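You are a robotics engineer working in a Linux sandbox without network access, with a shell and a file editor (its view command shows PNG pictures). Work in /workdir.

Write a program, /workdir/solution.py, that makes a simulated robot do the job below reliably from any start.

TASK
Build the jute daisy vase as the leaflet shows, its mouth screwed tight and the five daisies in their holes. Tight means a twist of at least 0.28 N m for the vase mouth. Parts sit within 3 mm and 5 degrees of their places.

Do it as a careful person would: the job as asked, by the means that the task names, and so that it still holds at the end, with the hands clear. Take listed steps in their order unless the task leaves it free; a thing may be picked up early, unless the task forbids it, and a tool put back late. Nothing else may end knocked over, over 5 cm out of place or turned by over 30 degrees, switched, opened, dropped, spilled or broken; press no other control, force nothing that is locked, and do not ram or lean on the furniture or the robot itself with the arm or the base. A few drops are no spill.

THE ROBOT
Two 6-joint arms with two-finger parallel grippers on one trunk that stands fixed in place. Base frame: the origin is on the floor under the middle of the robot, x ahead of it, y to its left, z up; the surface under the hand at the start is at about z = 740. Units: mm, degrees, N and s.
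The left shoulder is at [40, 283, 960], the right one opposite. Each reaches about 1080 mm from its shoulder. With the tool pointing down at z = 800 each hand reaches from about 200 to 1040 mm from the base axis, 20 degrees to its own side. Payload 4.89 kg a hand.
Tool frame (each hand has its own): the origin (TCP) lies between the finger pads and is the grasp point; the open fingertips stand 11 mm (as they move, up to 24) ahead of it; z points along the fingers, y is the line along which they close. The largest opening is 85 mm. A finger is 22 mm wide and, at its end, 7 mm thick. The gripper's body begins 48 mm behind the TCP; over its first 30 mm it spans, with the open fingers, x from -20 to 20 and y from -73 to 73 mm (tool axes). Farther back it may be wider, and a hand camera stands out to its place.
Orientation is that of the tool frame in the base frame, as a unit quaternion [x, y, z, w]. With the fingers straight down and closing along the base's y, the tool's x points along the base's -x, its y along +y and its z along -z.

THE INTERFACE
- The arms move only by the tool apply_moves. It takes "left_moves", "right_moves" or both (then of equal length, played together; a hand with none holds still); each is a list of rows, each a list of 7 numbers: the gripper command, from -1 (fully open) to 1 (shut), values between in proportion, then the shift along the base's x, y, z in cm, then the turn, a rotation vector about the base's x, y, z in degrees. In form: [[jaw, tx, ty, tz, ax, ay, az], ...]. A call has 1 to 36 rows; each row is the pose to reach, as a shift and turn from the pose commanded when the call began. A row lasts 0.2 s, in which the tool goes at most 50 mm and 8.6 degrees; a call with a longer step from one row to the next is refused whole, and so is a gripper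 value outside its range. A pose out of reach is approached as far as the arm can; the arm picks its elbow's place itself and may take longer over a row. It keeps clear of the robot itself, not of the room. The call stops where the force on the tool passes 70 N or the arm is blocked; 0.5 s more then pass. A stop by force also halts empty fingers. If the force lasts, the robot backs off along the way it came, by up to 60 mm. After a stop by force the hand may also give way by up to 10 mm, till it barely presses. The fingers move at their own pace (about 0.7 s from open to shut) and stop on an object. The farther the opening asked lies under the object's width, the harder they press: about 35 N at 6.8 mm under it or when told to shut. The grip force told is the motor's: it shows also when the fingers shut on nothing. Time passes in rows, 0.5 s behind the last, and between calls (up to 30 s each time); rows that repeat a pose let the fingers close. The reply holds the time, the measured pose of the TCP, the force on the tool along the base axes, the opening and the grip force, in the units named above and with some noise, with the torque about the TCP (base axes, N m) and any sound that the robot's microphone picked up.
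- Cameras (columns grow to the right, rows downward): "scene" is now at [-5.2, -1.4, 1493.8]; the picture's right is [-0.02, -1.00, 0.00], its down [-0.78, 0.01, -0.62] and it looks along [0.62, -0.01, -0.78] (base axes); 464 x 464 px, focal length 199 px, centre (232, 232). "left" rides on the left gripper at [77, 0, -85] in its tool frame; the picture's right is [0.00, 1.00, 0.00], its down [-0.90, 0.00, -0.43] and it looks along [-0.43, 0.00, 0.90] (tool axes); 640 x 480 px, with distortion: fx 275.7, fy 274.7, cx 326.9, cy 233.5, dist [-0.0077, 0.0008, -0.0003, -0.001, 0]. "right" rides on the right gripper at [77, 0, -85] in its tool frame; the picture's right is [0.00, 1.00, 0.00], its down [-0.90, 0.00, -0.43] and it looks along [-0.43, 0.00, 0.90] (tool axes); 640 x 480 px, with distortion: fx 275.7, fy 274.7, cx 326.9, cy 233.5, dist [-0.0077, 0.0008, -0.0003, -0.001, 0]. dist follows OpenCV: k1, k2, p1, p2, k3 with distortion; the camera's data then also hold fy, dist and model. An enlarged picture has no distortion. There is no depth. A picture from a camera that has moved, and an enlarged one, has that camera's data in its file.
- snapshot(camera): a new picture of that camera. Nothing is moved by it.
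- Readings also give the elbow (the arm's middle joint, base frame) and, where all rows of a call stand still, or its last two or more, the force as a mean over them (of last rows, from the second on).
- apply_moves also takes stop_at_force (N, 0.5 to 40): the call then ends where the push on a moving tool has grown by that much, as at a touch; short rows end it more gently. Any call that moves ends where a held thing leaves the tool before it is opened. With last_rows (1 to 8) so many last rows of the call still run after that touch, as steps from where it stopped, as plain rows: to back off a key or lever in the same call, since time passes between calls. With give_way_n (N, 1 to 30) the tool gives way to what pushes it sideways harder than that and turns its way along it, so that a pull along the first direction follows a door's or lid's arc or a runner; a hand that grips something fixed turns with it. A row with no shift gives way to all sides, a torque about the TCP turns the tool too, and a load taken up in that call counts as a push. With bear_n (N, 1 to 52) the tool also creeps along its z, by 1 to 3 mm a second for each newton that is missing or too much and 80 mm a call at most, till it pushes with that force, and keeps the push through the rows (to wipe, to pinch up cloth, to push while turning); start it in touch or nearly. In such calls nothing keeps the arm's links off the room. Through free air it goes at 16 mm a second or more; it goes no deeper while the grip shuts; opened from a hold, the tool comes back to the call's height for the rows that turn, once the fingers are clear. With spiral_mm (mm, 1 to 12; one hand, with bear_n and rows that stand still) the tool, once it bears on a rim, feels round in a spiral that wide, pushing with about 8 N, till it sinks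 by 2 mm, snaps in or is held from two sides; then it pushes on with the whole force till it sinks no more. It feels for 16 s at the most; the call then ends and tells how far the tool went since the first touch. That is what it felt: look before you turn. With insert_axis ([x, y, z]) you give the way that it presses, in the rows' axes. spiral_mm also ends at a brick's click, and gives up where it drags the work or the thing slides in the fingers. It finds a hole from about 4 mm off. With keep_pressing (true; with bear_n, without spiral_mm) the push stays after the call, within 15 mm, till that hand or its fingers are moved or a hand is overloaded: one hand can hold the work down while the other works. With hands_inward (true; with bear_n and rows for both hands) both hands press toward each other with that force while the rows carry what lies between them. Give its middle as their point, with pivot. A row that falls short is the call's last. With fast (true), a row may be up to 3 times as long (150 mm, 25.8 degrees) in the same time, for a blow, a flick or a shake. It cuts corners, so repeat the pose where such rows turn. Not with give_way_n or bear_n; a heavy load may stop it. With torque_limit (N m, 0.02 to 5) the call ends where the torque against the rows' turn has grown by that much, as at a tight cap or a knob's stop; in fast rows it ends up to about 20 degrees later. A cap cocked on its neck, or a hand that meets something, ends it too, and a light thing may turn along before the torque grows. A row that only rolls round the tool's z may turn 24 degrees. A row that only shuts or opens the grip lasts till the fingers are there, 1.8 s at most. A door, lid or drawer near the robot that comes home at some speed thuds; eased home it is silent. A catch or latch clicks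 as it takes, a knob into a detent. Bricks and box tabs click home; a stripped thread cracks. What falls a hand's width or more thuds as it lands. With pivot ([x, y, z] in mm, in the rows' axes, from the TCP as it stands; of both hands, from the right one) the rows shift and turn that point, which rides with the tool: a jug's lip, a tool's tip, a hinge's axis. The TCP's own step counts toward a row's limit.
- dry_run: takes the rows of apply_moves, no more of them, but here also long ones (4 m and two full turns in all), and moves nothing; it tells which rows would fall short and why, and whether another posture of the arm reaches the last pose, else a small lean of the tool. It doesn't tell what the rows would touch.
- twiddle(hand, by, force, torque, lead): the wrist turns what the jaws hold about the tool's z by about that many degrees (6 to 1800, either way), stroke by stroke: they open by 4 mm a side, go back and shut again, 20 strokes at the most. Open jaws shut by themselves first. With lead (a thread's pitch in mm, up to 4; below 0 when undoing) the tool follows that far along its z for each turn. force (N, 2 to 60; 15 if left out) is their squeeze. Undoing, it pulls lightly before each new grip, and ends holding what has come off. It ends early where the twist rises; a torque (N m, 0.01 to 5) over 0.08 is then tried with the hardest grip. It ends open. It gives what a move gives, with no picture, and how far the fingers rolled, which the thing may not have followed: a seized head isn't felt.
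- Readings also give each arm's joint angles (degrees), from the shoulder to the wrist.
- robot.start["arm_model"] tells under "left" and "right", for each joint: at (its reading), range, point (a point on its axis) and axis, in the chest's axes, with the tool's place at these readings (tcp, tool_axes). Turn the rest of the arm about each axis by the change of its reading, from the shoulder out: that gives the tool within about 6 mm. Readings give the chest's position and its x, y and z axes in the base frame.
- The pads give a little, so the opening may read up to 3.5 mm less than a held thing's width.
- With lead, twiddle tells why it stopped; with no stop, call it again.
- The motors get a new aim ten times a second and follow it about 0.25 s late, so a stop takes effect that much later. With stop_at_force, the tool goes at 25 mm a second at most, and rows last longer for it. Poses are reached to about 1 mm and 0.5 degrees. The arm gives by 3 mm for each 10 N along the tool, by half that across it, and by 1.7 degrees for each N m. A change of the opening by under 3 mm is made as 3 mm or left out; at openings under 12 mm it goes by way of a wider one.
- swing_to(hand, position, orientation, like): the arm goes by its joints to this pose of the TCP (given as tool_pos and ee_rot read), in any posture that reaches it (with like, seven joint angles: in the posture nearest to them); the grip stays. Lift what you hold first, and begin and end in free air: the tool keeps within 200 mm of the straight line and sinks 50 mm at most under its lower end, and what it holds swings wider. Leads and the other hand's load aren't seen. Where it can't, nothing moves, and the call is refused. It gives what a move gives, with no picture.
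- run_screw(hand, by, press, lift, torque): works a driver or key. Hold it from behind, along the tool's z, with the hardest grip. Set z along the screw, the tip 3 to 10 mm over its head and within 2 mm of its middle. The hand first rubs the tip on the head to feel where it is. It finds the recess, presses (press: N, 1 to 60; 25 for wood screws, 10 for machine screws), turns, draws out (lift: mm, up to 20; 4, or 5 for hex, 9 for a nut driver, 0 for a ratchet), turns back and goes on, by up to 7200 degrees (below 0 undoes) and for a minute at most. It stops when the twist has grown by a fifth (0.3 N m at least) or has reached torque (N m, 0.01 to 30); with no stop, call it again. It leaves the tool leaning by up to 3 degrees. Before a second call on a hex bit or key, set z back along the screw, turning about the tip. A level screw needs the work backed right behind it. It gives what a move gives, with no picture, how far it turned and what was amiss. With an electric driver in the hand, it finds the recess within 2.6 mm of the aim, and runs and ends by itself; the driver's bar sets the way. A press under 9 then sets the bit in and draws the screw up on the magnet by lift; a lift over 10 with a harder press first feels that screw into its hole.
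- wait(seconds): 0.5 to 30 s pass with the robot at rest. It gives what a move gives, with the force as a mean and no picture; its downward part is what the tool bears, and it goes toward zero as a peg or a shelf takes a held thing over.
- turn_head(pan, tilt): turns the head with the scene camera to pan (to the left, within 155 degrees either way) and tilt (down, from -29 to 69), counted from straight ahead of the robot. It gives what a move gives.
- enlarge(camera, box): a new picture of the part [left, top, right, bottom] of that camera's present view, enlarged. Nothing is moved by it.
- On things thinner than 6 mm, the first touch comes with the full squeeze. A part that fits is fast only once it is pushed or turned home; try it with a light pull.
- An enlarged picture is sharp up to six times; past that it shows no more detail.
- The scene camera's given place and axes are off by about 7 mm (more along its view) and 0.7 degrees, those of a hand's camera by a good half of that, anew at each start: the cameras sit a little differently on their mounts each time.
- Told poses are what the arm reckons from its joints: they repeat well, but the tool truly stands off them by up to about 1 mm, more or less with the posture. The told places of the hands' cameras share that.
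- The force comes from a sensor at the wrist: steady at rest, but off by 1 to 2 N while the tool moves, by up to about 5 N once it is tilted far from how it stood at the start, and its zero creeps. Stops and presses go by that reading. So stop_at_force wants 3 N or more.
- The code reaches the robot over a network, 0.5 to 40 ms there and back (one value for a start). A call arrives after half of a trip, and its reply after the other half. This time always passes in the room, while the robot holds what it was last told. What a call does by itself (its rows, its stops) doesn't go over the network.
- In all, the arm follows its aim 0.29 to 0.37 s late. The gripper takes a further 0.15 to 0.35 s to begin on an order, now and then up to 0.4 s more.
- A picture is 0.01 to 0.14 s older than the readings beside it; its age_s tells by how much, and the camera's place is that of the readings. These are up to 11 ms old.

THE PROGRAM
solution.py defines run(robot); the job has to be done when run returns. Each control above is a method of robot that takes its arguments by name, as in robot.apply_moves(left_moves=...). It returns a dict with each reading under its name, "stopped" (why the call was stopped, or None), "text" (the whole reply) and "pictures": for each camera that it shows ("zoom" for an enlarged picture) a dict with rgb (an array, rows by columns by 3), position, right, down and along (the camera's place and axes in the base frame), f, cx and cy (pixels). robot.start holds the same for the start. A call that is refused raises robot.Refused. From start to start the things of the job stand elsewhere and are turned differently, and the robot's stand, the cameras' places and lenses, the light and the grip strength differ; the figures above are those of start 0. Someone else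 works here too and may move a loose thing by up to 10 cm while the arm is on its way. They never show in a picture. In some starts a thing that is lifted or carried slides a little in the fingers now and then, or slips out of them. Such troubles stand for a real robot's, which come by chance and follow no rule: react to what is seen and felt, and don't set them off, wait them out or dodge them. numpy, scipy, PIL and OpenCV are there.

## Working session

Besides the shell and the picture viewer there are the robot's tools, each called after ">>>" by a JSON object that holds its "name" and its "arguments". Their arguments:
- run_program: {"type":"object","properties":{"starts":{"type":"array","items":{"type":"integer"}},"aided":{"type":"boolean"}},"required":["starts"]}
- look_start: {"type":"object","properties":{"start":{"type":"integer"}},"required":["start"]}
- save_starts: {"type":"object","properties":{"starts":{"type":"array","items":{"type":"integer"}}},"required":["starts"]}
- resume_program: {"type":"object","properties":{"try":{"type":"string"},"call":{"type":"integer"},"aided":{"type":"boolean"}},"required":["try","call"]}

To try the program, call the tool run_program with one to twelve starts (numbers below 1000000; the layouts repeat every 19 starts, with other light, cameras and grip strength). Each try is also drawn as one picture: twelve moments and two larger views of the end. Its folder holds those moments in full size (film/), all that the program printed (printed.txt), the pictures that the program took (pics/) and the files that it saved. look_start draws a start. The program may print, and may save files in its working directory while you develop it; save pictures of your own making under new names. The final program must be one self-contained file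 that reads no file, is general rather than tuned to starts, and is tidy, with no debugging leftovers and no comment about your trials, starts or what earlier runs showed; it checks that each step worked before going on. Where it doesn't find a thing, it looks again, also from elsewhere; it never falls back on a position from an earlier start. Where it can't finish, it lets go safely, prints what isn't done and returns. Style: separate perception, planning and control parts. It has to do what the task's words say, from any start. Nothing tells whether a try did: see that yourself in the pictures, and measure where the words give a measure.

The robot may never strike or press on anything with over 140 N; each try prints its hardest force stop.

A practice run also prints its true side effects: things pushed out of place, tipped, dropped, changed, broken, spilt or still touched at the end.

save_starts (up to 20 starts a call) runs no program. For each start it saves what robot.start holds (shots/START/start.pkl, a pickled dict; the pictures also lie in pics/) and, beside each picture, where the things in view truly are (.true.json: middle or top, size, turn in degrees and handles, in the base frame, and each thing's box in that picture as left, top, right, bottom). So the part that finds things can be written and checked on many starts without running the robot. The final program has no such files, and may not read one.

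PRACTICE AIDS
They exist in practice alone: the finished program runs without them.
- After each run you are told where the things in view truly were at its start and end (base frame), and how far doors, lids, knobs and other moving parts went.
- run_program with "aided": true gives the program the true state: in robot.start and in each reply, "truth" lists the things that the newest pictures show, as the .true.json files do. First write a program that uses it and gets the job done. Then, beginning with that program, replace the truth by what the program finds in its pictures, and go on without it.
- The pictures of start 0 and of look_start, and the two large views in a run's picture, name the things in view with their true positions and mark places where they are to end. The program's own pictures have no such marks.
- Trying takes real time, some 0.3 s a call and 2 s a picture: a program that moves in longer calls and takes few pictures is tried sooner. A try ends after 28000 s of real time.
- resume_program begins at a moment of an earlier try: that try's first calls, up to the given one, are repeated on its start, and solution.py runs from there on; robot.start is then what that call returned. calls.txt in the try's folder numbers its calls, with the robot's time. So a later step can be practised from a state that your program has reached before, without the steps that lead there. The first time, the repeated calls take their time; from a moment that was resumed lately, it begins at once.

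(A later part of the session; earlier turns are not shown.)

```bash
cd /workdir && cat src/36_parts.py src/38_close.py
```

```text
# ======================================================================================
# Perception: finding the loose parts
# ======================================================================================

COARSE_TO_FINE = (7, 5, 3.5, 2.5, 1.5, 1)


def tint_miss(views, part):
    """How unlike its kind's colour the top of a round part looks, in standard deviations."""
    kind = part.kind
    radius = {"ring": (kind.radius + 12.3) / 2, "mouth": 27.6, "block": 11}[kind.shape]
    points = part.pose([radius * heading(a) + kind.top * Z for a in range(0, 360, 20)])
    tints = [np.median(view.camera.tint(view.sample(view.rgb, points[seen])), 0)
             for view in views for seen in [view.sees(points)] if seen.mean() > 0.5]
    spread = [0.06 + 0.1 * abs(kind.tint[0] - 0.2), 0.07, 0.25]
    return float(np.median(norm((np.array(tints) - kind.tint) / spread))) if tints else 9.0


def peaks(scores, apart, least):
    rows, cols = np.nonzero((scores == ndimage.maximum_filter(scores, apart)) & (scores > least))
    return sorted(zip(rows, cols), key=lambda at: -scores[at])


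def round_spots(views, world, centre, reach):
    """Places that edges run round on all sides, the clearest first."""
    step = 1.25
    grid = plane_grid(at_height(centre, BOARD_Z + 16), np.add(reach, 35), step)
    total, count = np.zeros(grid.shape[:2], complex), np.zeros(grid.shape[:2])
    for view in views:
        flat = cv2.GaussianBlur(np.log(view.sample(view.rgb, grid) + 20), (0, 0), 1.0)
        twice = np.sum((np.gradient(flat, axis=0) + 1j * np.gradient(flat, axis=1)) ** 2, 2)
        seen = cv2.erode(view.sees(grid).astype(np.uint8), np.ones((7, 7)))
        total, count = total + seen * twice / (np.abs(twice) + 0.04 ** 2), count + seen
    total /= np.maximum(count, 1)
    cells = plane_grid(np.zeros(3), (30, 30), step)
    bearing, away = np.arctan2(cells[..., 1], cells[..., 0]), norm(cells)
    sectors = []
    for k in range(6):
        mask = (away > 12) & (away < 31) & (np.floor(bearing / np.pi * 3) % 6 == k)
        sectors.append(sum(cv2.filter2D(layer, -1, mask * wave(2 * bearing) / mask.sum())
                           for layer, wave in ((total.real.copy(), np.cos), (total.imag.copy(), np.sin))))
    scores = np.sort(sectors, 0)[:4].mean(0) * (np.min(world.fixture_distances(grid), 0) > 5)
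    return [grid[at] for at in peaks(scores, 25, 0.06)[:22]]


def resting_poses(world, kind, spot):
    """The ways in which a round part may stand at a spot: level, or leaning off the board's edge."""
    local = world.board.local(spot)
    beyond = np.abs(local[:2]) - BOARD.high[:2]
    side = np.argmax(beyond)
    outward = world.board.rot[:, side] * np.sign(local[side])
    if beyond[side] < 8:
        yield Pose(at_height(spot, BOARD_Z - kind.bottom))
    if beyond[side] > 12:
        yield Pose(at_height(spot, TABLE_Z - kind.bottom))
    if -6 < beyond[side] < 32:
        for lean in (11, 23):
            yield Pose(at_height(spot, TABLE_Z + 5.5 - kind.bottom), turn(np.cross(Z, outward), lean))


def spun_onto_holes(views, pose):
    """The block's pose, turned about its axis so that the outer holes lie on the dark spots."""
    options = [pose @ Pose(rot=turn(Z, spin)) for spin in range(0, 90, 3)]
    holes = np.array([option([[*at, BLOCK.top] for at in HOLES.values()]) for option in options])
    shades = [cv2.GaussianBlur(view.rgb.mean(2), (0, 0), 1.2 / max(view.pixel_size(pose.pos), 0.1)) for view in views]
    return options[np.argmin(seen_mean(views, shades, holes).sum(1))]


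def fit_round(views, kind, start):
    if kind is BLOCK:
        rough = fit_part(views, replace(BLOCK, bores=()), start, [5, 5, 2, 4, 4, 0], COARSE_TO_FINE[:4])
        return fit_part(views, kind, spun_onto_holes(views, rough.pose), [2, 2, 2, 3, 3, 5], COARSE_TO_FINE[3:])
    return fit_part(views, kind, start, [5, 5, 2, 4, 4, 0], COARSE_TO_FINE)


def showing(views, point, most=4):
    """The views that show a point best."""
    return sorted((view for view in views if view.sees(point[None])[0]), key=lambda v: norm(v.pose.pos - point))[:most]


def round_candidates(views, world, kinds, centre, reach):
    for spot in round_spots(views, world, centre, reach):
        near = showing(views, spot)
        for kind in kinds if len(near) > 1 else ():
            for start in resting_poses(world, kind, spot):
                if tint_miss(near, Part(kind, start)) < 4.5:
                    part = fit_round(near, kind, start)
                    part.score -= 0.1 * max(tint_miss(near, part) - 1.2, 0)
                    yield part


@lru_cache(maxsize=48)
def likeness(view, wanted=None):
    """For each pixel, how much it has the wanted tint, or without one, the green of a stem."""
    tint = view.camera.tint(cv2.GaussianBlur(view.rgb, (0, 0), 0.8)).astype(np.float32)
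    if wanted is None:
        return np.clip(np.minimum(0.30 - tint[..., 0], -0.15 - tint[..., 1]) / 0.2, 0, 1)
    spread = [0.06 + 0.22 * abs(wanted[0] - 0.2), 0.09, 0.8]
    return np.exp(-np.sum(((tint - wanted) / spread) ** 2, -1) / 2).astype(np.float32)


def stem_lines(views, world, centre, reach):
    """The ends of the straight runs of points that are green in the views."""
    images = [likeness(view) for view in views]
    grid = plane_grid(at_height(centre, 0), reach, 2.0).reshape(-1, 3)
    points = np.vstack([(grid + z * Z)[seen_mean(views, images, grid + z * Z, 2) > 0.48]
                        for z in np.arange(TABLE_Z + 1, BOARD_Z + 100, 2.0)])
    points = points[world.distance(points) > -1]
    weights = seen_mean(views, images, points, 2) ** 4 if len(points) else None
    rng = np.random.default_rng(0)
    for _ in range(12):
        if len(points) < 10:
            return
        firsts = points[rng.choice(len(points), 200, p=weights / weights.sum())]
        apart = norm(firsts[:, None] - points)
        seconds = points[np.argmax(((apart > 12) & (apart < 50)) * weights * rng.random(apart.shape), 1)]
        runs = []
        for first, way in zip(firsts, unit(seconds - firsts + 1e-6)):
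            on_line = np.nonzero(norm(np.cross(points - first, way)) < 2.8)[0]
            on_line = on_line[np.argsort(points[on_line] @ way)]
            runs += np.split(on_line, np.nonzero(np.diff(points[on_line] @ way) > 7)[0] + 1)
        run = points[max(runs, key=lambda indices: weights[indices].sum())]
        middle = run.mean(0)
        way = np.linalg.svd(run - middle, full_matrices=False)[2][0]
        low, high = np.percentile((run - middle) @ way, [1, 99])
        if high - low > 12:
            yield middle + low * way, middle + high * way
        along = np.clip((points - middle) @ way, low - 6, high + 6)
        rest = norm(points - middle - along[:, None] * way) > 8
        points, weights = points[rest], weights[rest]


def daisy_match(views, kind, heads, ups):
    """How well the colours in the views suit a daisy at each of the given heads and directions."""
    across = unit(np.cross(ups, [0.3, 0.5, 0.8]))
    around = np.array([heading(a) for a in range(0, 360, 30)])
    rim = (kind.radius - 1.8) * (around[:, :1] * across[:, None] + around[:, 1:2] * np.cross(ups, across)[:, None])
    petals = heads[:, None] + rim + np.resize([3, -3], (12, 1)) * ups[:, None]
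    depths = np.append(np.linspace(-9, kind.bottom + 2.5, 12), kind.bottom - np.array([2.5, 5]))
    stems = heads[:, None] + depths[:, None] * ups[:, None]
    green, weight = 0, 0
    for view in views:
        sight = unit(view.pose.pos - stems)
        behind = np.sum((heads[:, None] - stems) * sight, -1) > 0
        hidden = behind & (norm(np.cross(heads[:, None] - stems, sight)) < kind.radius)
        shown = view.sees(stems) & ~hidden
        green, weight = green + shown * view.sample(likeness(view), stems), weight + shown
    stem = (green[:, :12].sum(1) + 1.5) / (weight[:, :12].sum(1) + 3)
    overrun = green[:, 12:].sum(1) / np.maximum(weight[:, 12:].sum(1), 2)
    head = seen_mean(views, [likeness(view, kind.tint) for view in views], petals, 2).mean(1)
    return np.sqrt(head * np.maximum(stem - 0.2 * overrun, 0))


def settle_daisy(views, kind, start, spread=4.0):
    """The pose near the start whose colours suit a daisy best."""
    rng = np.random.default_rng(0)
    ends = np.array([start.pos, start(kind.bottom * Z)])
    for size in spread * np.array([1, 0.8, 0.6, 0.4, 0.25]):
        slide = rng.normal(0, size, (200, 1, 1)) * start.axis
        tries = ends + rng.normal(0, size, (200, 2, 3)) * 0.7 + slide
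        scores = daisy_match(views, kind, tries[:, 0], unit(tries[:, 0] - tries[:, 1]))
        ends = tries[np.argsort(scores)[-10:]].mean(0)
    return Part(kind, Pose(ends[0], frame(ends[0] - ends[1])), scores.max())


def fit_daisy(views, kind, start, sunk=0.0, spread=4.0):
    """The daisy near the start; so much of its stem may be sunk in a hole."""
    head, stem = kind.bodies
    shown = replace(kind, bodies=(head, replace(stem, low=stem.low + sunk)))
    rough = settle_daisy(views, shown, start, spread)
    if rough.score < 0.3:
        return Part(kind, rough.pose, 0.0)
    fine = fit_part(views, shown, rough.pose, [2, 2, 2, 3, 3, 0], COARSE_TO_FINE[2:])
    match = daisy_match(views, shown, fine.pose.pos[None], fine.pose.axis[None])[0]
    return Part(kind, fine.pose, np.sqrt(fine.score * match))


def daisy_candidates(views, world, kinds, centre, reach):
    starts = [(kind, Pose(world.board([*hole, RACK.high[2] - RACK_HOLE_DEPTH - kind.bottom])), RACK_HOLE_DEPTH)
              for hole in RACK_HOLES for kind in kinds]
    for ends in stem_lines(views, world, centre, reach):
        for (tip, neck), kind in product((ends, ends[::-1]), kinds):
            up = unit(neck - tip)
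            heads = [tip - up * (kind.bottom + 1), neck + 6 * up]
            if norm(heads[0] - tip) > norm(heads[1] - tip) - 15:
                starts += [(kind, Pose(head, frame(up)), 0) for head in heads[:1 + (norm(heads[0] - heads[1]) > 6)]]
    for kind, start, sunk in starts:
        near = showing(views, start.pos, 5)
        if len(near) > 1 and daisy_match(near, kind, start.pos[None], start.axis[None])[0] > 0.1:
            yield fit_daisy(near, kind, start, sunk, 1.5 if sunk else 4.0)


def choose(candidates, wanted, known, least=0.35):
    """The best of the candidates that overlap no other part, no more of a kind than wanted."""
    wanted, chosen = list(wanted), []
    for part in sorted(candidates, key=lambda p: -p.score):
        core = part.pose([0 * Z, 0.6 * part.kind.bottom * Z])
        apart = all(other.distance(core).min() > 1.5 for other in known + chosen)
        if part.score > least and part.kind in wanted and apart:
            wanted.remove(part.kind)
            chosen.append(part)
    return chosen


def without(views, hulls):
    """Copies of the views in which the given things are blanked out."""
    copies = [view.seen_from(view.pose) for view in views]
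    for view, hull in product(copies, hulls):
        view.hide(hull)
    return copies


def find_parts(views, world, wanted, centre, reach):
    """Those of the wanted kinds that the views show within reach of the centre, beside the parts that are known."""
    rounds = [kind for kind in ROUND_KINDS if kind in wanted]
    daisies = [kind for kind in DAISY_KINDS if kind in wanted]
    post = world.post.pose(Cylinder(-POST_HEIGHT + 20, 0, 15).surface())
    views = without(views, [post, *(hull for part in world.built for hull in part.hulls())])
    found = choose(round_candidates(views, world, rounds, centre, reach), wanted, world.loose) if rounds else []
    if daisies:
        world = replace(world, loose=world.loose + found)
        green = [part.hulls(2)[0] for part in world.loose if part.kind is RINGS[0]]
        found += choose(daisy_candidates(without(views, green), world, daisies, centre, reach), wanted, [])
    return found


# ======================================================================================
# Perception: close looks at one part
# ======================================================================================

FINE = (3, 2, 1.2, 0.8, 0.5)
SURE = 0.45


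def refit(views, part):
    """A loose part, fitted anew near where it was seen. A ring may prove to be another one."""
    if part.kind.shape == "daisy":
        upright = part.pose.axis[2] > 0.95
        return fit_daisy(views, part.kind, part.pose, RACK_HOLE_DEPTH if upright else 0.0, 2.5)
    kinds = RINGS if part.kind in RINGS else [part.kind]
    return max((fit_closely(views, kind, part.pose) for kind in kinds), key=lambda seen: seen.score)


def fit_closely(views, kind, start):
    rough = fit_round(views, kind, start)
    fine = fit_part(views, kind, rough.pose, [1, 1, 1, 2, 2, 2 * (kind is BLOCK)], FINE[2:])
    fine.score -= 0.1 * max(tint_miss(views, fine) - 3, 0)
    return fine


def is_there(view, part):
    """Whether a view shows a part where it was measured."""
    return fit_part([view], part.kind, part.pose, [0.7, 0.7, 0.7, 1, 1, 1], FINE[1:]).score > 0.2


def fit_base(view, base):
    """The post's top or the mouth, fitted sideways in one view."""
    above = {"post": -8, "mouth": 0}[base.kind.shape]
    return fit_part([view], base.kind, base.pose, [1.5, 1.5, 0, 0, 0, 0], (3, *FINE), above=above)


def block_offset(view, block):
    """How far, across its line of sight, a view shows the block from where it is thought to be."""
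    axes = frame(block.pose.pos - view.pose.pos, Z)
    seen = fit_part([view], BLOCK, block.pose, [3, 3, 0, 0, 0, 0], (6, 4, *FINE), axes, above=2)
    return (seen.pose.pos - block.pose.pos) * (seen.score > 0.3)


def squash_matrix(kind, pose, tool, gap):
    """How the fingers flatten a part, in its own frame."""
    across = tool.rot[:, 1] @ pose.rot
    return np.eye(3) - kind.soft * max(1 - (gap + 0.3) / (2 * kind.radius), 0) * np.outer(across, across)


def fit_held(views, held, tool, gap):
    """A round part in the fingers, which may have slid or swung between the pads."""
    kind, start = held.kind, tool @ held.pose
    axes, squash = frame(start.axis, np.cross(tool.rot[:, 1], start.axis)), squash_matrix(kind, start, tool, gap)
    best = Part(kind, start)
    for swing, (x, z) in product((0, 12, -12, 28, -28), ((0, 0), (0, 7), (6, 0), (-6, 0))):
        pose = start.turned(turn(axes[:, 1], swing), start.pos).shifted(tool.rot @ [x, 0, z])
        seen = fit_part(views, kind, pose, [3, 1, 3, 1.5, 5, 4 * (kind is BLOCK)], (4, *FINE), axes, squash=squash)
        best = seen if seen.score > best.score else best
        if best.score > 0.68:
            break
    return best


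def stem_match(view, kind, heads, ups):
    """How green a view is along each of some stems, and not green beside them and past their tips."""
    stems = heads[:, None] + np.linspace(kind.bottom + 2, -10, 14)[:, None] * ups[:, None]
    aside = 4.2 * unit(np.cross(ups, heads - view.pose.pos))[:, None]
    past = heads[:, None] + (kind.bottom - np.array([1.5, 3.5]))[:, None] * ups[:, None]

    def green(points, unseen):
        shown = view.sees(points)
        return ((shown * view.sample(likeness(view), points)).sum(1) + unseen) / (shown.sum(1) + 1)

    return (0.8 * green(stems, 0.5) + 0.2 * green(stems[:, :2], 0.5) - 0.2 * green(past, 0)
            - 0.25 * (green(stems + aside, 0) + green(stems - aside, 0)))


def fit_held_daisy(views, held, tool, gap, slide=12.0, swing=42.0):
    """A daisy that is held by its head, and may have slid and swung by so much between the pads."""
    kind, start = held.kind, tool @ held.pose
    slides = plane_grid(np.zeros(3), (slide, slide), 1.5).reshape(-1, 3)[:, [0, 2, 1]] @ tool.rot.T
    roughs = []
    for swings in np.arange(-swing, swing, 1.0).reshape(-1, 6):
        heads = np.tile(start.pos + slides, (len(swings), 1))
        ups = np.repeat([turn(tool.rot[:, 1], angle) @ start.axis for angle in swings], len(slides), 0)
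        matches = np.mean([stem_match(view, kind, heads, ups) for view in views], 0) - 0.003 * norm(heads - start.pos)
        best = np.argmax(matches)
        roughs.append(Part(kind, Pose(heads[best], turn_onto(start.axis, ups[best]) @ start.rot), matches[best]))
    fits = []
    for rough in [Part(kind, start), *sorted(roughs, key=lambda part: -part.score)[:5]]:
        seen = fit_part(views, kind, rough.pose, [2, 2, 2, 2.5, 2.5, 0], FINE,
                        squash=squash_matrix(kind, rough.pose, tool, gap))
        stem = np.mean([stem_match(view, kind, seen.pose.pos[None], seen.pose.axis[None]) for view in views])
        fits.append(Part(kind, seen.pose, (seen.score + stem) / 2))
    return max(fits, key=lambda part: part.score)


def fit_built(views, kind, seat):
    """A part that should sit in its seat, but may have stuck higher up."""
    if kind.shape == "daisy":
        starts = (seat.shifted(rise * Z) for rise in (0, 9))
        return max((fit_daisy(views, kind, start, HOLE_DEPTH, 2.0) for start in starts), key=lambda part: part.score)
    spread = [0.3, 0.3, 4, 0.5, 0.5, 0] if kind.shape == "ring" else [1, 1, 4, 1.5, 1.5, 4 * (kind is BLOCK)]
    above = {"ring": 0, "mouth": -4, "block": 2}[kind.shape]
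    bare = replace(kind, bores=kind.bores[:1]) if kind is MOUTH else kind
    start = spun_onto_holes(views, seat) if kind is BLOCK else seat
    fits = [fit_part(views, bare, start.shifted(rise * Z), spread, FINE, above=above) for rise in (0, 5, 9, 14)]
    best = max(fits, key=lambda part: part.score - 0.005 * abs(part.pose.pos[2] - seat.pos[2]))
    best = Part(kind, best.pose, best.score)
    best.score -= 0.1 * max(tint_miss(views, best) - 3, 0)
    return best


def sits_in(seen, seat, above=0.0):
    """Whether a part was seen in its seat, or at most so far above it."""
    off, kind = seat.local(seen.pose.pos), seen.kind
    spin = (signed_angle(seat.rot[:, 0], seen.pose.rot[:, 0], Z) + 45) % 90 - 45
    play = 5.0 if kind.soft else 3.0
    return (seen.score > 0.4 and -play < off[2] < above + play and norm(off[:2]) < play + 1
            and angle_between(seen.pose.axis, Z) < 2 * play and (kind is not BLOCK or abs(spin) < 3.5))


def fit_caught(views, kind, top):
    """A round part that has got caught on the top of the vase, level or cocked."""
    leans = [np.eye(3)] + [turn(heading(yaw), 14) for yaw in range(0, 360, 90)]
    starts = [Pose(top + (rise - kind.bottom) * Z, lean) for rise in (-12, -6, 0) for lean in leans]
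    return max((fit_closely(views, kind, start) for start in starts), key=lambda seen: seen.score)


def align_scene_camera(view, board):
    """Finds how the head's camera sits off its told place, from the board's outline in its picture."""
    anchor = view.told
    inward = anchor.inverse() @ board

    def outline(eye):
        rows = board_outline(board.local(anchor.pos))
        return np.hstack([inward(rows[:, :3]), rows[:, 3:6] @ inward.rot.T, rows[:, 6:9] @ inward.rot.T, rows[:, 9:]])

    seen, _ = fit_pose([view], outline, anchor, [5, 5, 8, 0.8, 0.8, 0.8], (45, 30, 18, 10, 6, 4))
    view.camera.correction = seen.inverse() @ anchor
    view.pose = view.told @ view.camera.correction
```

```bash
cd /workdir && cat src/30_views.py src/32_edges.py src/34_fixtures.py; cat exp/log.py; cat d.py ed.py res.sh lg.sh dl.sh
```

```text
# ======================================================================================
# Perception: pictures and camera calibration
# ======================================================================================

MOUNT = Pose([76.5, 0, -84.3], frame([-np.sin(np.radians(25.55)), 0, np.cos(np.radians(25.55))], Y))
HAND_FOCAL, HAND_CENTRE, HAND_SIZE = 275.2, np.array([326.9, 233.5]), np.array([640, 480])


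@dataclass(eq=False)
class Camera:
    """What is known of a camera: how it sits off its told place, and how it shows the board's blue."""
    name: str
    correction: Pose = Pose()
    blue: np.ndarray = None

    def tint(self, rgb):
        level = np.log(rgb + 4) - self.blue
        return np.stack([level[..., 0] - level[..., 1], level[..., 2] - level[..., 1], level.mean(-1)], -1)


class View:
    """An undistorted picture with the place it was taken from."""

    def __init__(self, picture, camera):
        self.rgb = np.ascontiguousarray(picture["rgb"], np.float32)
        self.told = Pose(picture["position"], frame(picture["along"], picture["right"]))
        self.f = float(picture["f"])
        self.centre = np.array([picture["cx"], picture["cy"]]) - 0.5
        self.camera = camera
        self.pose = self.told @ camera.correction
        self.valid = np.ones(self.rgb.shape[:2], np.float32)

    def seen_from(self, pose):
        """The same picture, with the camera taken to be at the given pose."""
        other = copy(self)
        other.pose, other.valid = pose, self.valid.copy()
        return other

    def project(self, points):
        v = self.pose.local(points)
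        return v[..., :2] / np.maximum(v[..., 2:], 1e-3) * self.f + self.centre

    def ray(self, pixels):
        v = (np.asarray(pixels, float) - self.centre) / self.f
        return unit(np.concatenate([v, np.ones_like(v[..., :1])], -1) @ self.pose.rot.T)

    def pixel_size(self, point):
        return self.pose.local(point)[..., 2] / self.f

    def hide(self, points):
        """Marks the pixels that the hull of the given points covers as showing nothing."""
        points = points[self.pose.local(points)[:, 2] > 10]
        if len(points) > 2:
            cv2.fillConvexPoly(self.valid, cv2.convexHull(np.round(self.project(points)).astype(np.int32)), 0)

    def hide_hand(self, tool, gap):
        for box in finger_boxes(gap) + list(HAND_BOXES[:2] if self.camera.name != "scene" else HAND_BOXES):
            self.hide(tool(box.surface()))

    def read(self, image, pixels):
        """The values of an image of this view at the given pixels; zero outside."""
        flat = np.asarray(pixels, np.float32).reshape(-1, 2)
        padded = np.zeros((-(-len(flat) // 1024) * 1024, 2), np.float32)
        padded[:len(flat)] = flat
        values = cv2.remap(image, padded.reshape(-1, 1024, 2), None, cv2.INTER_LINEAR)
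        return values.reshape(-1, *image.shape[2:])[:len(flat)].reshape(*pixels.shape[:-1], *image.shape[2:])

    def sample(self, image, points):
        return self.read(image, self.project(points))

    def sees(self, points):
        return self.sample(self.valid, points) > 0.99


def plane_grid(centre, reach, step):
    x, y = np.meshgrid(*(np.arange(-r, r + step / 2, step) for r in reach), indexing="ij")
    return np.dstack([x, y, np.zeros_like(x)]) + centre


def seen_mean(views, images, points, least=1):
    """The mean of the images at the given points, over the views that show them."""
    seen = [view.sees(points) for view in views]
    total = sum(view.sample(image, points) * shows for view, image, shows in zip(views, images, seen))
    return total / np.maximum(np.sum(seen, 0), least)


def matched_pixels(views, grid):
    """Pixel pairs that show the same spot, found in copies of the views laid flat on the grid."""
    flats = []
    for view in views:
        grey = cv2.GaussianBlur(np.log(view.sample(view.rgb, grid) + 20), (0, 0), 1.0)
        seen = cv2.erode(view.sees(grid).astype(np.uint8), np.ones((27, 27)), borderValue=0)
        flats.append((grey, seen))
    half, reach, pairs = 10, 24, []
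    for (i, (a, seen_a)), (j, (b, seen_b)) in combinations(enumerate(flats), 2):
        both = seen_a & seen_b
        both[:half + reach] = both[-half - reach:] = both[:, :half + reach] = both[:, -half - reach:] = 0
        corners = cv2.goodFeaturesToTrack(a.mean(2), 120, 0.002, 9, mask=both, blockSize=9)
        for col, row in np.zeros((0, 2), int) if corners is None else corners[:, 0].astype(int):
            wide = half + reach
            score = cv2.matchTemplate(b[row - wide:row + wide + 1, col - wide:col + wide + 1],
                                      a[row - half:row + half + 1, col - half:col + half + 1], cv2.TM_CCOEFF_NORMED)
            r, c = np.unravel_index(np.argmax(score), score.shape)
            if score[r, c] < 0.9 or not (0 < r < 2 * reach and 0 < c < 2 * reach):
                continue
            patch = score[r - 1:r + 2, c - 1:c + 2].astype(float)
            slope = np.array([patch[2, 1] - patch[0, 1], patch[1, 2] - patch[1, 0]]) / 2
            mixed = (patch[2, 2] + patch[0, 0] - patch[0, 2] - patch[2, 0]) / 4
            bend = -np.array([[np.diff(patch[:, 1], 2)[0], mixed], [mixed, np.diff(patch[1], 2)[0]]])
            if np.linalg.eigvalsh(bend)[0] < 0.004:
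                continue
            shift = np.array([r, c]) - reach + np.linalg.solve(bend, slope)
            there = grid[row, col] + np.append(shift, 0) * norm(grid[0, 1] - grid[0, 0])
            pairs.append((i, j, views[i].project(grid[row, col]), views[j].project(there)))
    return pairs


def calibrate(views, grid):
    """Finds how each hand's camera sits off its told place, such that matched rays meet."""
    cameras = list(dict.fromkeys(view.camera for view in views))
    first, second, pixels_a, pixels_b = (np.array(column) for column in zip(*matched_pixels(views, grid)))
    local = [np.array([views[k].ray(p) @ views[k].pose.rot for k, p in zip(index, pixels)])
             for index, pixels in ((first, pixels_a), (second, pixels_b))]

    def misses(v):
        mounts, slack = v[:6 * len(cameras)].reshape(-1, 6), v[6 * len(cameras):].reshape(-1, 6)
        poses = [view.told @ small_pose(mounts[cameras.index(view.camera)] + s) for view, s in zip(views, slack)]
        origins, rots = np.array([p.pos for p in poses]), np.array([p.rot for p in poses])
        across = unit(np.cross(np.einsum("nij,nj->ni", rots[first], local[0]),
                               np.einsum("nij,nj->ni", rots[second], local[1])))
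        miss = np.sum((origins[first] - origins[second]) * across, 1) / 0.3
        return np.concatenate([miss / (1 + miss ** 2 / 2) ** 0.45, (mounts / [4, 4, 4, 0.5, 0.5, 0.5]).ravel(),
                               (slack / [0.3, 0.3, 0.3, 0.05, 0.05, 0.05]).ravel()])

    fit = least_squares(misses, np.zeros(6 * (len(cameras) + len(views))), max_nfev=60)
    for camera, mount in zip(cameras, fit.x.reshape(-1, 6)):
        camera.correction = small_pose(mount)


# ======================================================================================
# Perception: fitting outlines to the edges in pictures
# ======================================================================================

# How the colour changes outward across an edge.
EITHER = np.zeros(3)
BRIGHTER = np.ones(3) / 3
LESS_GREEN = np.array([0.5, -1, 0.5])


def edge(points, along, outward, change):
    """Rows of a point, the edge's direction there, the direction across it, and its change of colour."""
    points = np.asarray(points, float)
    return np.hstack([points, *(np.broadcast_to(v, points.shape) for v in (along, outward, change))])


def line_edge(start, end, outward, change, count=10):
    return edge(np.linspace(start, end, count), unit(np.subtract(end, start)), outward, change)


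def circle_edge(cylinder, z, change=EITHER):
    count = int(np.clip(2.4 * cylinder.radius, 12, 56))
    t = np.linspace(0, 2 * np.pi, count, endpoint=False)[:, None]
    outward = np.cos(t) * X + np.sin(t) * Y
    points = (cylinder.radius - cylinder.bevel) * outward + [cylinder.x, cylinder.y, z]
    return edge(points, np.cos(t) * Y - np.sin(t) * X, outward, change)


def side_edges(cylinder, eye, change):
    """The two straight lines of a cylinder's silhouette."""
    length, away = cylinder.high - cylinder.low, np.hypot(eye[0], eye[1])
    if away <= cylinder.radius or length < 4:
        return np.zeros((0, 12))
    facing, spread = np.degrees([np.arctan2(eye[1], eye[0]), np.arccos(cylinder.radius / away)])
    return np.vstack([line_edge(cylinder.radius * out + (cylinder.low + 3) * Z,
                                cylinder.radius * out + (cylinder.high - 3) * Z, out, change, int(length / 3))
                      for out in (heading(facing - spread), heading(facing + spread))])


def outline_of(kind, eye):
    """The edges of a part that show from a given place; both are in the part's frame."""
    rows = []
    for body in kind.bodies:
        if kind.shape == "daisy" and body is not kind.bodies[0]:
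            across = unit(np.cross(Z, eye) + 1e-9)
            rows += [side_edges(body, eye, LESS_GREEN), edge([body.low * Z] * 4, across, -Z, LESS_GREEN)]
        else:
            rows += [circle_edge(body, body.low), circle_edge(body, body.high), side_edges(body, eye, EITHER)]
    for bore in kind.bores:
        if kind.shape == "block":
            rows.append(circle_edge(bore, bore.high, BRIGHTER))
        else:
            rows += [circle_edge(bore, bore.high), circle_edge(bore, bore.low)][:1 + (kind.shape == "ring")]
    rows = np.vstack(rows)
    sight = rows[:, None, :3] + unit(eye - rows[:, :3])[:, None] * np.geomspace(1.5, 110, 22)[:, None]
    inside = np.any([replace(body, radius=body.radius - body.bevel).distance(sight) < -0.1 for body in kind.bodies], 0)
    for bore in kind.bores:
        inside &= bore.distance(sight) > 0.1
    return rows[~inside.any(1)]


def find_edges(view, edges, reach):
    """For each outline point: the pixel of the best edge within reach, the edge's direction and its strength."""
    points, change = edges[:, :3], edges[:, None, 9:]
    pixels = view.project(points)
    tangents = unit(view.project(points + 0.1 * edges[:, 3:6]) - pixels + 1e-12)
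    normals = tangents[:, ::-1] * [1, -1]
    normals *= np.where(np.sum(normals * (view.project(points + 0.1 * edges[:, 6:9]) - pixels), 1) < 0, -1, 1)[:, None]
    span = float(np.clip(reach / np.median(view.pixel_size(points)), 2, 60))
    steps = np.arange(-np.ceil(span) - 4, np.ceil(span) + 4.1, 0.5)
    lines = pixels[:, None] + normals[:, None] * steps[:, None]
    profile = view.read(view.rgb, lines + np.array([-1.3, 0, 1.3])[:, None, None, None] * tangents[:, None]).mean(0)
    slope = 2 * ndimage.gaussian_filter1d(profile, 2.2, axis=1, order=1)
    response = np.where(change.any(2), np.sum(slope * change, 2), np.sqrt(np.mean(slope ** 2, 2)))
    level = ndimage.uniform_filter1d(profile.mean(2), 13, axis=1) + 25
    peak = (response[:, 1:-1] >= response[:, :-2]) & (response[:, 1:-1] > response[:, 2:])
    merit = np.sqrt(np.maximum(response / level, 0))[:, 1:-1] * peak * np.exp(-(steps[1:-1] / span) ** 2)
    merit[:, np.abs(steps[1:-1]) > span] = 0
    rows, best = np.arange(len(points)), merit.argmax(1) + 1
    before, at, after = (response[rows, best + k] for k in (-1, 0, 1))
    offset = steps[best] + np.clip(0.25 * (after - before) / np.maximum(2 * at - before - after, 1e-6), -0.5, 0.5)
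    visible = np.min([view.read(view.valid, pixels + k * normals) for k in (-3, 3)], 0) > 0.99
    strength = np.where(merit.max(1) > 0, at / level[rows, best], 0)
    return pixels + normals * offset[:, None], tangents, np.where(visible, strength, np.nan)


def fit_pose(views, outline, start, spread, reaches, axes=None):
    """Moves a thing till outline(eye) lies on edges in all views.

    spread tells how far it may be off in three shifts and three turns about the given axes, else its own.
    Returns the pose and the share of the visible outline that has found an edge close by.
    """
    axes = start.rot if axes is None else axes
    pose, drift, support = start, np.zeros(6), 0.0
    scale_of = np.array(spread) * [1, 1, 1, *np.radians([1, 1, 1])]
    for reach in reaches:
        rows = []
        for view in views:
            edges = outline(pose.local(view.pose.pos))
            edges = np.hstack([pose(edges[:, :3]), edges[:, 3:6] @ pose.rot.T, edges[:, 6:9] @ pose.rot.T, edges[:, 9:]])
            found, tangents, strength = find_edges(view, edges, reach)
            across = unit(np.cross(view.ray(found), view.ray(found + tangents)))
            points = edges[:, :3]
            rows.append(np.column_stack([across @ axes, np.cross(points - pose.pos, across) @ axes,
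                                         np.sum(across * (points - view.pose.pos), 1), view.pixel_size(points), strength]))
        rows = np.vstack(rows)
        total, rows = len(rows), rows[np.isfinite(rows[:, 8])]
        slopes, miss, size = rows[:, :6] * scale_of, rows[:, 6], rows[:, 7]
        trust, scale = np.clip(rows[:, 8] / 0.016 - 0.5, 0, 1), np.maximum(0.25 * reach, 0.7 * size)
        step = np.zeros(6)
        for _ in range(5):
            weight = trust / (1 + ((miss + slopes @ step) / scale) ** 2) ** 1.5 / scale ** 2
            step = -np.linalg.solve(slopes.T @ (slopes * weight[:, None]) + np.eye(6), slopes.T @ (miss * weight) + drift)
        drift, move = drift + step, step * scale_of
        pose = Pose(pose.pos + axes @ move[:3], cv2.Rodrigues(axes @ move[3:])[0] @ pose.rot)
        close = np.abs(miss + slopes @ step) < np.maximum(0.45, 0.9 * size)
        support = np.sum(trust * close) / max(len(rows), 0.3 * total)
    return pose, support


def fit_part(views, kind, start, spread, reaches, axes=None, above=-np.inf, squash=np.eye(3)):
    """Fits a part's outline above the given height of its own frame; a matrix may squash it."""
    def outline(eye):
        rows = outline_of(kind, np.linalg.solve(squash, eye))
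        return np.hstack([rows[:, :3] @ squash, rows[:, 3:6] @ squash, rows[:, 6:]])[rows[:, 2] > above]

    return Part(kind, *fit_pose(views, outline, start, spread, reaches, axes))


def refine_by_fingers(camera, views):
    """Improves a hand camera's place with the outline of the open finger pads in its own pictures."""
    half, ahead = MAX_GAP / 2 + 0.1, tip_ahead(MAX_GAP)
    pads = np.vstack([part for s in (1, -1) for part in (
        line_edge([-11, s * half, -18], [-11, s * half, ahead - 6], -X, BRIGHTER),
        line_edge([-6, s * half, ahead], [5, s * half, ahead], Z, BRIGHTER),
        line_edge([9.7, s * (half + 0.7), ahead - 1.5], [9.7, s * (half + 5), ahead - 1.5], Z, BRIGHTER))])
    mount = MOUNT @ camera.correction
    bare = [view.seen_from(mount) for view in views]
    for view in bare:
        view.valid[:] = 1
    seen, support = fit_pose(bare, lambda eye: pads, Pose(), [0.3, 0.3, 3, 0, 0, 0], (4, 2, 1, 0.6))
    if support > 0.4:
        camera.correction = MOUNT.inverse() @ mount.shifted(-seen.pos)


# ======================================================================================
# Perception: the board, the vase's foot and the leaflet
# ======================================================================================

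def blueness(view, low, high):
    smooth = cv2.GaussianBlur(view.rgb, (0, 0), 0.8) + 4
    return np.clip(np.log(smooth[..., 2] / smooth[..., 0]), low, high) / (high - low) - low / (high - low)


def best_match(views, images, around, reach, yaws, patches, step):
    """The level pose near a point where weighted patches (box, weight) gather most of the images."""
    best, best_score = None, -np.inf
    span = np.max([np.abs([box.low, box.high]) for box, _ in patches], (0, 1))[:2]
    cells = plane_grid(np.zeros(3), np.ceil(span / step) * step, step)
    inside = [box.distance(cells) <= 0 for box, _ in patches]
    kernel = sum(mask * weight / mask.sum() for mask, (_, weight) in zip(inside, patches)).astype(np.float32)
    for yaw in yaws:
        points = Pose(around, turn(Z, yaw))(plane_grid(np.zeros(3), span + reach + step, step))
        scores = cv2.matchTemplate(seen_mean(views, images, points).astype(np.float32), kernel, cv2.TM_CCORR)
        row, col = np.unravel_index(np.argmax(scores), scores.shape)
        if scores[row, col] > best_score:
            best_score = scores[row, col]
            best = Pose(points[row + kernel.shape[0] // 2, col + kernel.shape[1] // 2], turn(Z, yaw))
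    return best, best_score


def board_outline(eye):
    """The edges of the board's top that stand clear against the table."""
    corners = np.array([[x, y, 0] for x, y in ((-1, -1), (1, -1), (1, 1), (-1, 1))]) * BOARD.high
    return np.vstack([line_edge(a, b, unit(a + b), np.array([0.5, 0, -0.5]), int(norm(b - a) / 11))
                      for a, b in zip(corners, np.roll(corners, 1, 0)) if (eye - a) @ (a + b) < 0])


def find_board(views, around, reach, yaws):
    grown = Box(np.subtract(BOARD.low, 25), np.add(BOARD.high, 25))
    pose, score = best_match(views, [blueness(view, -0.15, 0.25) for view in views], at_height(around, BOARD_Z),
                             reach, yaws, [(BOARD, 4.0), (grown, -4.0)], 4.0)
    return pose if score > 0.3 else None


def fit_board(views, start):
    return fit_pose(views, board_outline, start, [6, 6, 0, 0, 0, 2], (10, 6, 4, 2, 1.5))[0]


def measure_blue(camera, views, board):
    points = board(plane_grid(np.zeros(3), (100, 320), 5.0))
    colours = np.vstack([view.sample(view.rgb, points)[view.sees(points)] for view in views])
    camera.blue = np.median(np.log(colours + 4), 0)


def find_leaflet(views, board):
    """The leaflet's lower edge, where its white face begins behind the wood of the table."""
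    half = LEAFLET.high[1]
    patches = [(Box((2, -half, -1), (12, half, 1)), 1.0), (Box((-14, -half, -1), (-2, half, 1)), -1.0),
               (Box((2, half + 5, -1), (12, half + 35, 1)), -0.15), (Box((2, -half - 35, -1), (12, -half - 5, 1)), -0.15)]
    levels = [view.camera.blue[2] - view.camera.blue[0] for view in views]
    images = [blueness(view, level - 0.75, level - 0.5) for view, level in zip(views, levels)]
    pose, score = best_match(views, images, at_height(board([230, 0, 0]), TABLE_Z), (105, 260),
                             np.arange(-24, 25, 1.0), patches, 3.0)
    if score < 0.3:
        return None
    lower_edge = line_edge([0, -half + 10, 0], [0, half - 10, 0], X, np.array([0, 0, 1.0]), 40)
    return fit_pose(views, lambda eye: lower_edge, pose, [3, 0, 0, 0, 0, 1], (5, 3, 2))[0]




# ---- dev logging ----
import pickle as _pk, time as _t, os as _os, traceback as _tb
np.set_printoptions(precision=2, suppress=True, linewidth=200)
_S = {'n': 0, 'clock': 0, 'truth': None, 'k': 0, 'job': None}
_print = print
def _log(*a):
    with open('log.txt', 'a') as f: _print(f"[{_S['n']} {_S['clock']:.0f}]", *a, file=f)
def print(*a):
    _log('PRINT', *a); _print(f"[{_S['n']}]", *a)
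class _Robot:
    def __init__(s, r): s._r = r; s.start = r.start; s.Refused = r.Refused
    def __getattr__(s, name):
        f = getattr(s._r, name)
        def call(**kw):
            _S['n'] += 1
            r = f(**kw); _S['clock'] = r.get('clock', _S['clock'])
            if r.get('truth'): _S['truth'] = r['truth']
            if r.get('stopped'): _log('   stop:', r['stopped'][:150])
            for l in r['text'].split('\n'):
                if 'heard' in l or 'rolled' in l or 'short' in l[:60] or 'went since' in l: _log('   >>', l[:200])
            return r
        return call
def _near(kind, pos):
    w = {'stem': 'five', 'vase': 'vase m', 'post': 'vase f'}.get(kind.name.split()[0], kind.name.split()[0])
    T = [t for t in _S['truth'] or [] if t['name'].startswith(w)]
    if not T: return ''
    t = min(T, key=lambda t: norm(np.array(t['centre']) - pos))
    return f"err {pos - t['centre']} true tilt {t['tilt']} yaw {t['yaw']}"
def _p(p): return f"{p.kind.name} at {p.pose.pos} tilt {angle_between(p.pose.axis, Z):.1f} score {p.score:.2f} " + _near(p.kind, p.pose((p.kind.top + p.kind.bottom) / 2 * Z))
def _pack(o):
    if isinstance(o, View): return ('V', o.rgb.astype(np.uint8), np.packbits(o.valid > 0.5), o.f, o.centre, _pack(o.told), _pack(o.pose), o.camera.name, _pack(o.camera.correction), o.camera.blue)
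    if isinstance(o, Pose): return ('P', o.pos, o.rot)
    if isinstance(o, Part): return ('T', o.kind.name, _pack(o.pose), o.score)
    if isinstance(o, Kind): return ('K', o.name)
    if isinstance(o, World): return ('W', *(_pack(x) for x in (o.board, o.post, o.leaflet, o.loose, o.built)))
    if isinstance(o, (list, tuple)): return [_pack(x) for x in o]
    return o
def _wrap(name, show, save=True):
    f = globals()[name]
    def g(*a, **k):
        packed = _pack(a) if save else None
        t = _t.process_time(); r = f(*a, **k); _log(' ', name, show(r, *a), f'({_t.process_time() - t:.1f}s)')
        if save:
            _S['k'] += 1
            _pk.dump((packed, _pack(r), _S['truth']), open(f"d{_S['n']:03d}_{name}{_S['k']}.pkl", 'wb'))
        return r
    globals()[name] = g
_wrap('refit', lambda r, v, p: _p(r) + f' moved {norm(r.pose.pos - p.pose.pos):.1f}')
_wrap('fit_base', lambda r, v, b: f'{v.camera.name} {b.kind.name} shift {r.pose.pos - b.pose.pos} score {r.score:.2f}')
for _n in ('fit_held', 'fit_held_daisy'): _wrap(_n, lambda r, v, h, t, *a: _p(r) + f' slid {t.local(r.pose.pos) - h.pose.pos} turned {rotation_vector(t.rot.T @ r.pose.rot @ h.pose.rot.T)}')
_wrap('block_offset', lambda r, v, b: f'{v.camera.name} {r}')
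_wrap('is_there', lambda r, v, p: f'{r} {fit_part([v], p.kind, p.pose, [0.7, 0.7, 0.7, 1, 1, 1], FINE[1:]).score:.2f}')
_wrap('fit_built', lambda r, v, k, s: _p(r) + f' off {r.pose.pos - s.pos}')
_wrap('fit_caught', lambda r, *a: _p(r))
_wrap('find_parts', lambda r, *a: ''.join('\n      ' + _p(p) for p in r))
_wrap('plan_move', lambda r, w, st, p, *a: 'None' if r is None else f'{p.kind.name} side {r.grasp.side} builds {r.builds} slant {r.grasp.slant} lean {angle_between(r.grasp.tool.axis, -Z):.0f} w {r.grasp.width} cost {r.grasp.cost:.1f}', False)
def _wrapm(cls, name, show):
    f = getattr(cls, name)
    def g(s, *a, **k):
        r = f(s, *a, **k); _log(' ', name, show(s, r, *a)); return r
    setattr(cls, name, g)
_wrapm(Arm, 'feel', lambda s, r, g, f: f'{r} left {s.pose.pos - g.pos} F {s.force} gap {s.gap} sq {s.squeeze}')
_wrapm(Arm, 'grip', lambda s, r, w, u: f'{r} gap {s.gap} of {w} squeeze {s.squeeze}')
_wrapm(Arm, 'screw', lambda s, r, d, *a: f'{d:.0f} {r} roll {s.roll:.0f} F {s.force}')
_wrapm(Arm, 'wind_up', lambda s, r, t: f'{r:.2f}')
_KINDS = {k.name: k for k in (*ROUND_KINDS, *DAISY_KINDS, POST)}
def _unpack(o):
    if isinstance(o, list): return [_unpack(x) for x in o]
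    if isinstance(o, tuple) and o and isinstance(o[0], str):
        if o[0] == 'P': return Pose(o[1], o[2])
        if o[0] == 'T': return Part(_KINDS[o[1]], _unpack(o[2]), o[3])
        if o[0] == 'K': return _KINDS[o[1]]
        if o[0] == 'W': return World(*(_unpack(x) for x in o[1:]))
        if o[0] == 'V':
            v = View.__new__(View); v.rgb = o[1].astype(np.float32); h, w = v.rgb.shape[:2]
            v.valid = np.unpackbits(o[2])[:h * w].reshape(h, w).astype(np.float32); v.f, v.centre = o[3], o[4]
            v.told, v.pose = _unpack(o[5]), _unpack(o[6]); v.camera = Camera(o[7], _unpack(o[8]), o[9]); return v
    return o
_RESUME = None
_stock = Job.take_stock
def _take_stock(s):
    if _RESUME is None: return _stock(s)
    import base64
    w, s.side, cams = _pk.loads(base64.b64decode(_RESUME[1])); s.world = _unpack(w); s.ready = True
    for c in (s.head.camera, *(a.camera for a in s.arms.values())): c.correction, c.blue = _unpack(cams[c.name][0]), cams[c.name][1]
    for a in s.arms.values(): a.asked_gap = a.gap
Job.take_stock = _take_stock
def _state(job):
    _pk.dump((_pack(job.world), job.side, {c.name: (_pack(c.correction), c.blue) for c in (job.head.camera, *(a.camera for a in job.arms.values()))}), open(f"s{_S['n']:03d}.pkl", 'wb'))
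_adv = Job.advance
def _advance(s, step):
    _log('STEP', step.kind.name); _state(s); return _adv(s, step)
Job.advance = _advance
_run = run
def run(robot):
    r = _Robot(robot)
    if _RESUME: _S['n'] = _RESUME[0]; r.start = r.wait(seconds=0.5)
    try: _run(r)
    except Exception: print(_tb.format_exc()[-900:])
# dev helpers: load the dev build without running
import pickle,sys,glob,os,subprocess
src=''.join(open(f).read() for f in sorted(glob.glob('/workdir/src/*.py')))
exec(compile(src,'all','exec'))
_l=open('/workdir/exp/log.py').read()
exec(_l[_l.index('_KINDS ='):_l.index('_RESUME = None')])
np.set_printoptions(precision=2, suppress=True, linewidth=200)
def load(f):
    a,r,t=pickle.load(open(f,'rb')); return _unpack(a),_unpack(r),t
def draw(view,parts,cols=((255,0,255),(0,255,255),(0,0,255),(0,255,0))):
    im=np.ascontiguousarray((view.rgb*(0.55+0.45*view.valid[...,None]))[...,::-1].astype(np.uint8))
    for p,c in zip(parts,list(cols)*9):
        e=outline_of(p.kind,p.pose.local(view.pose.pos))
        for q in view.project(p.pose(e[:,:3])): cv2.circle(im,tuple(int(v*16) for v in np.clip(q,-9e3,9e3)),16,c,-1,cv2.LINE_AA,4)
    return im
from mont import mont
unpack=_unpack
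def state(f):
    w,side,cams=pickle.load(open(f,"rb")); return _unpack(w)
def sub(f, a, b):
    f='/workdir/src/'+f if '/' not in f else f
    s=open(f).read(); assert s.count(a)==1,(f,a,s.count(a)); open(f,'w').write(s.replace(a,b))
def between(f, a, b, new):
    f='/workdir/src/'+f if '/' not in f else f
    s=open(f).read(); i=s.index(a); j=s.index(b,i) if b else len(s); open(f,'w').write(s[:i]+new+s[j:])
#!/bin/sh
# res.sh runs/NNN_startS CALL : dev build that resumes from the state saved at that call
cd /workdir && ./build.sh exp/log.py $3 && python3 -c "
import base64,sys
print('\n_RESUME = (%d, %r)' % ($2, base64.b64encode(open('$1/s%03d.pkl' % $2,'rb').read())))" >> solution.py
#!/bin/sh
# lg.sh run from to : compact log
awk -v a=$2 -v b=$3 '/^\[/{n=substr($1,2)+0} n>=a&&n<=b' runs/$1/log.txt | sed -e 's/ *([0-9.]*s)$//' -e 's/  */ /g' -e 's/stopped in row \([0-9]*\) (\(left\|right\) hand): the /r\1 /' -e 's/; the commanded.*//' -e 's/force on the tool changed by as much as was asked/force/' -e 's/true tilt/tt/' -e 's/\[ /[/g' -e 's/ \]/]/g' | cut -c1-${4:-210}
#!/bin/sh
./lg.sh $1 $2 $3 ${4:-165} | grep -v '^ [a-z]* [a-z]* \(daisy\|ring\|block\|mouth\) at' | grep -v 'block_offset\|is_there\|feel False\|find_parts\|STEP\|stop: r[0-9]* force' | sed -e 's/short red daisy/SH/;s/middling white daisy/MI/;s/tall pink daisy/TA/;s/fit_held_daisy/fhd/;s/plan_move/pm/;s/ yaw [-0-9.]*//'
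```

```bash
cd /workdir; ls runs | tail -12; ls runs/026_start0 | head -30
```

```text
023_start14
024_start0
024_start14
024_start2
024_start7
025_start1
026_start0
026_start14
026_start2
026_start3
026_start4
026_start7
calls.txt
d022_find_parts1.pkl
d026_refit2.pkl
d029_is_there3.pkl
d035_fit_base4.pkl
d035_fit_held5.pkl
d047_fit_built6.pkl
d052_refit7.pkl
d055_is_there8.pkl
d061_fit_base9.pkl
d061_fit_held10.pkl
d073_fit_built11.pkl
d077_refit12.pkl
d080_is_there13.pkl
d086_fit_base14.pkl
d086_fit_held15.pkl
d098_fit_built16.pkl
d102_refit17.pkl
d105_is_there18.pkl
d111_fit_base19.pkl
d111_fit_held20.pkl
d123_fit_built21.pkl
d127_refit22.pkl
d130_is_there23.pkl
d136_fit_base24.pkl
d136_fit_held25.pkl
d148_fit_built26.pkl
d152_refit27.pkl
d155_is_there28.pkl
d161_fit_base29.pkl
```

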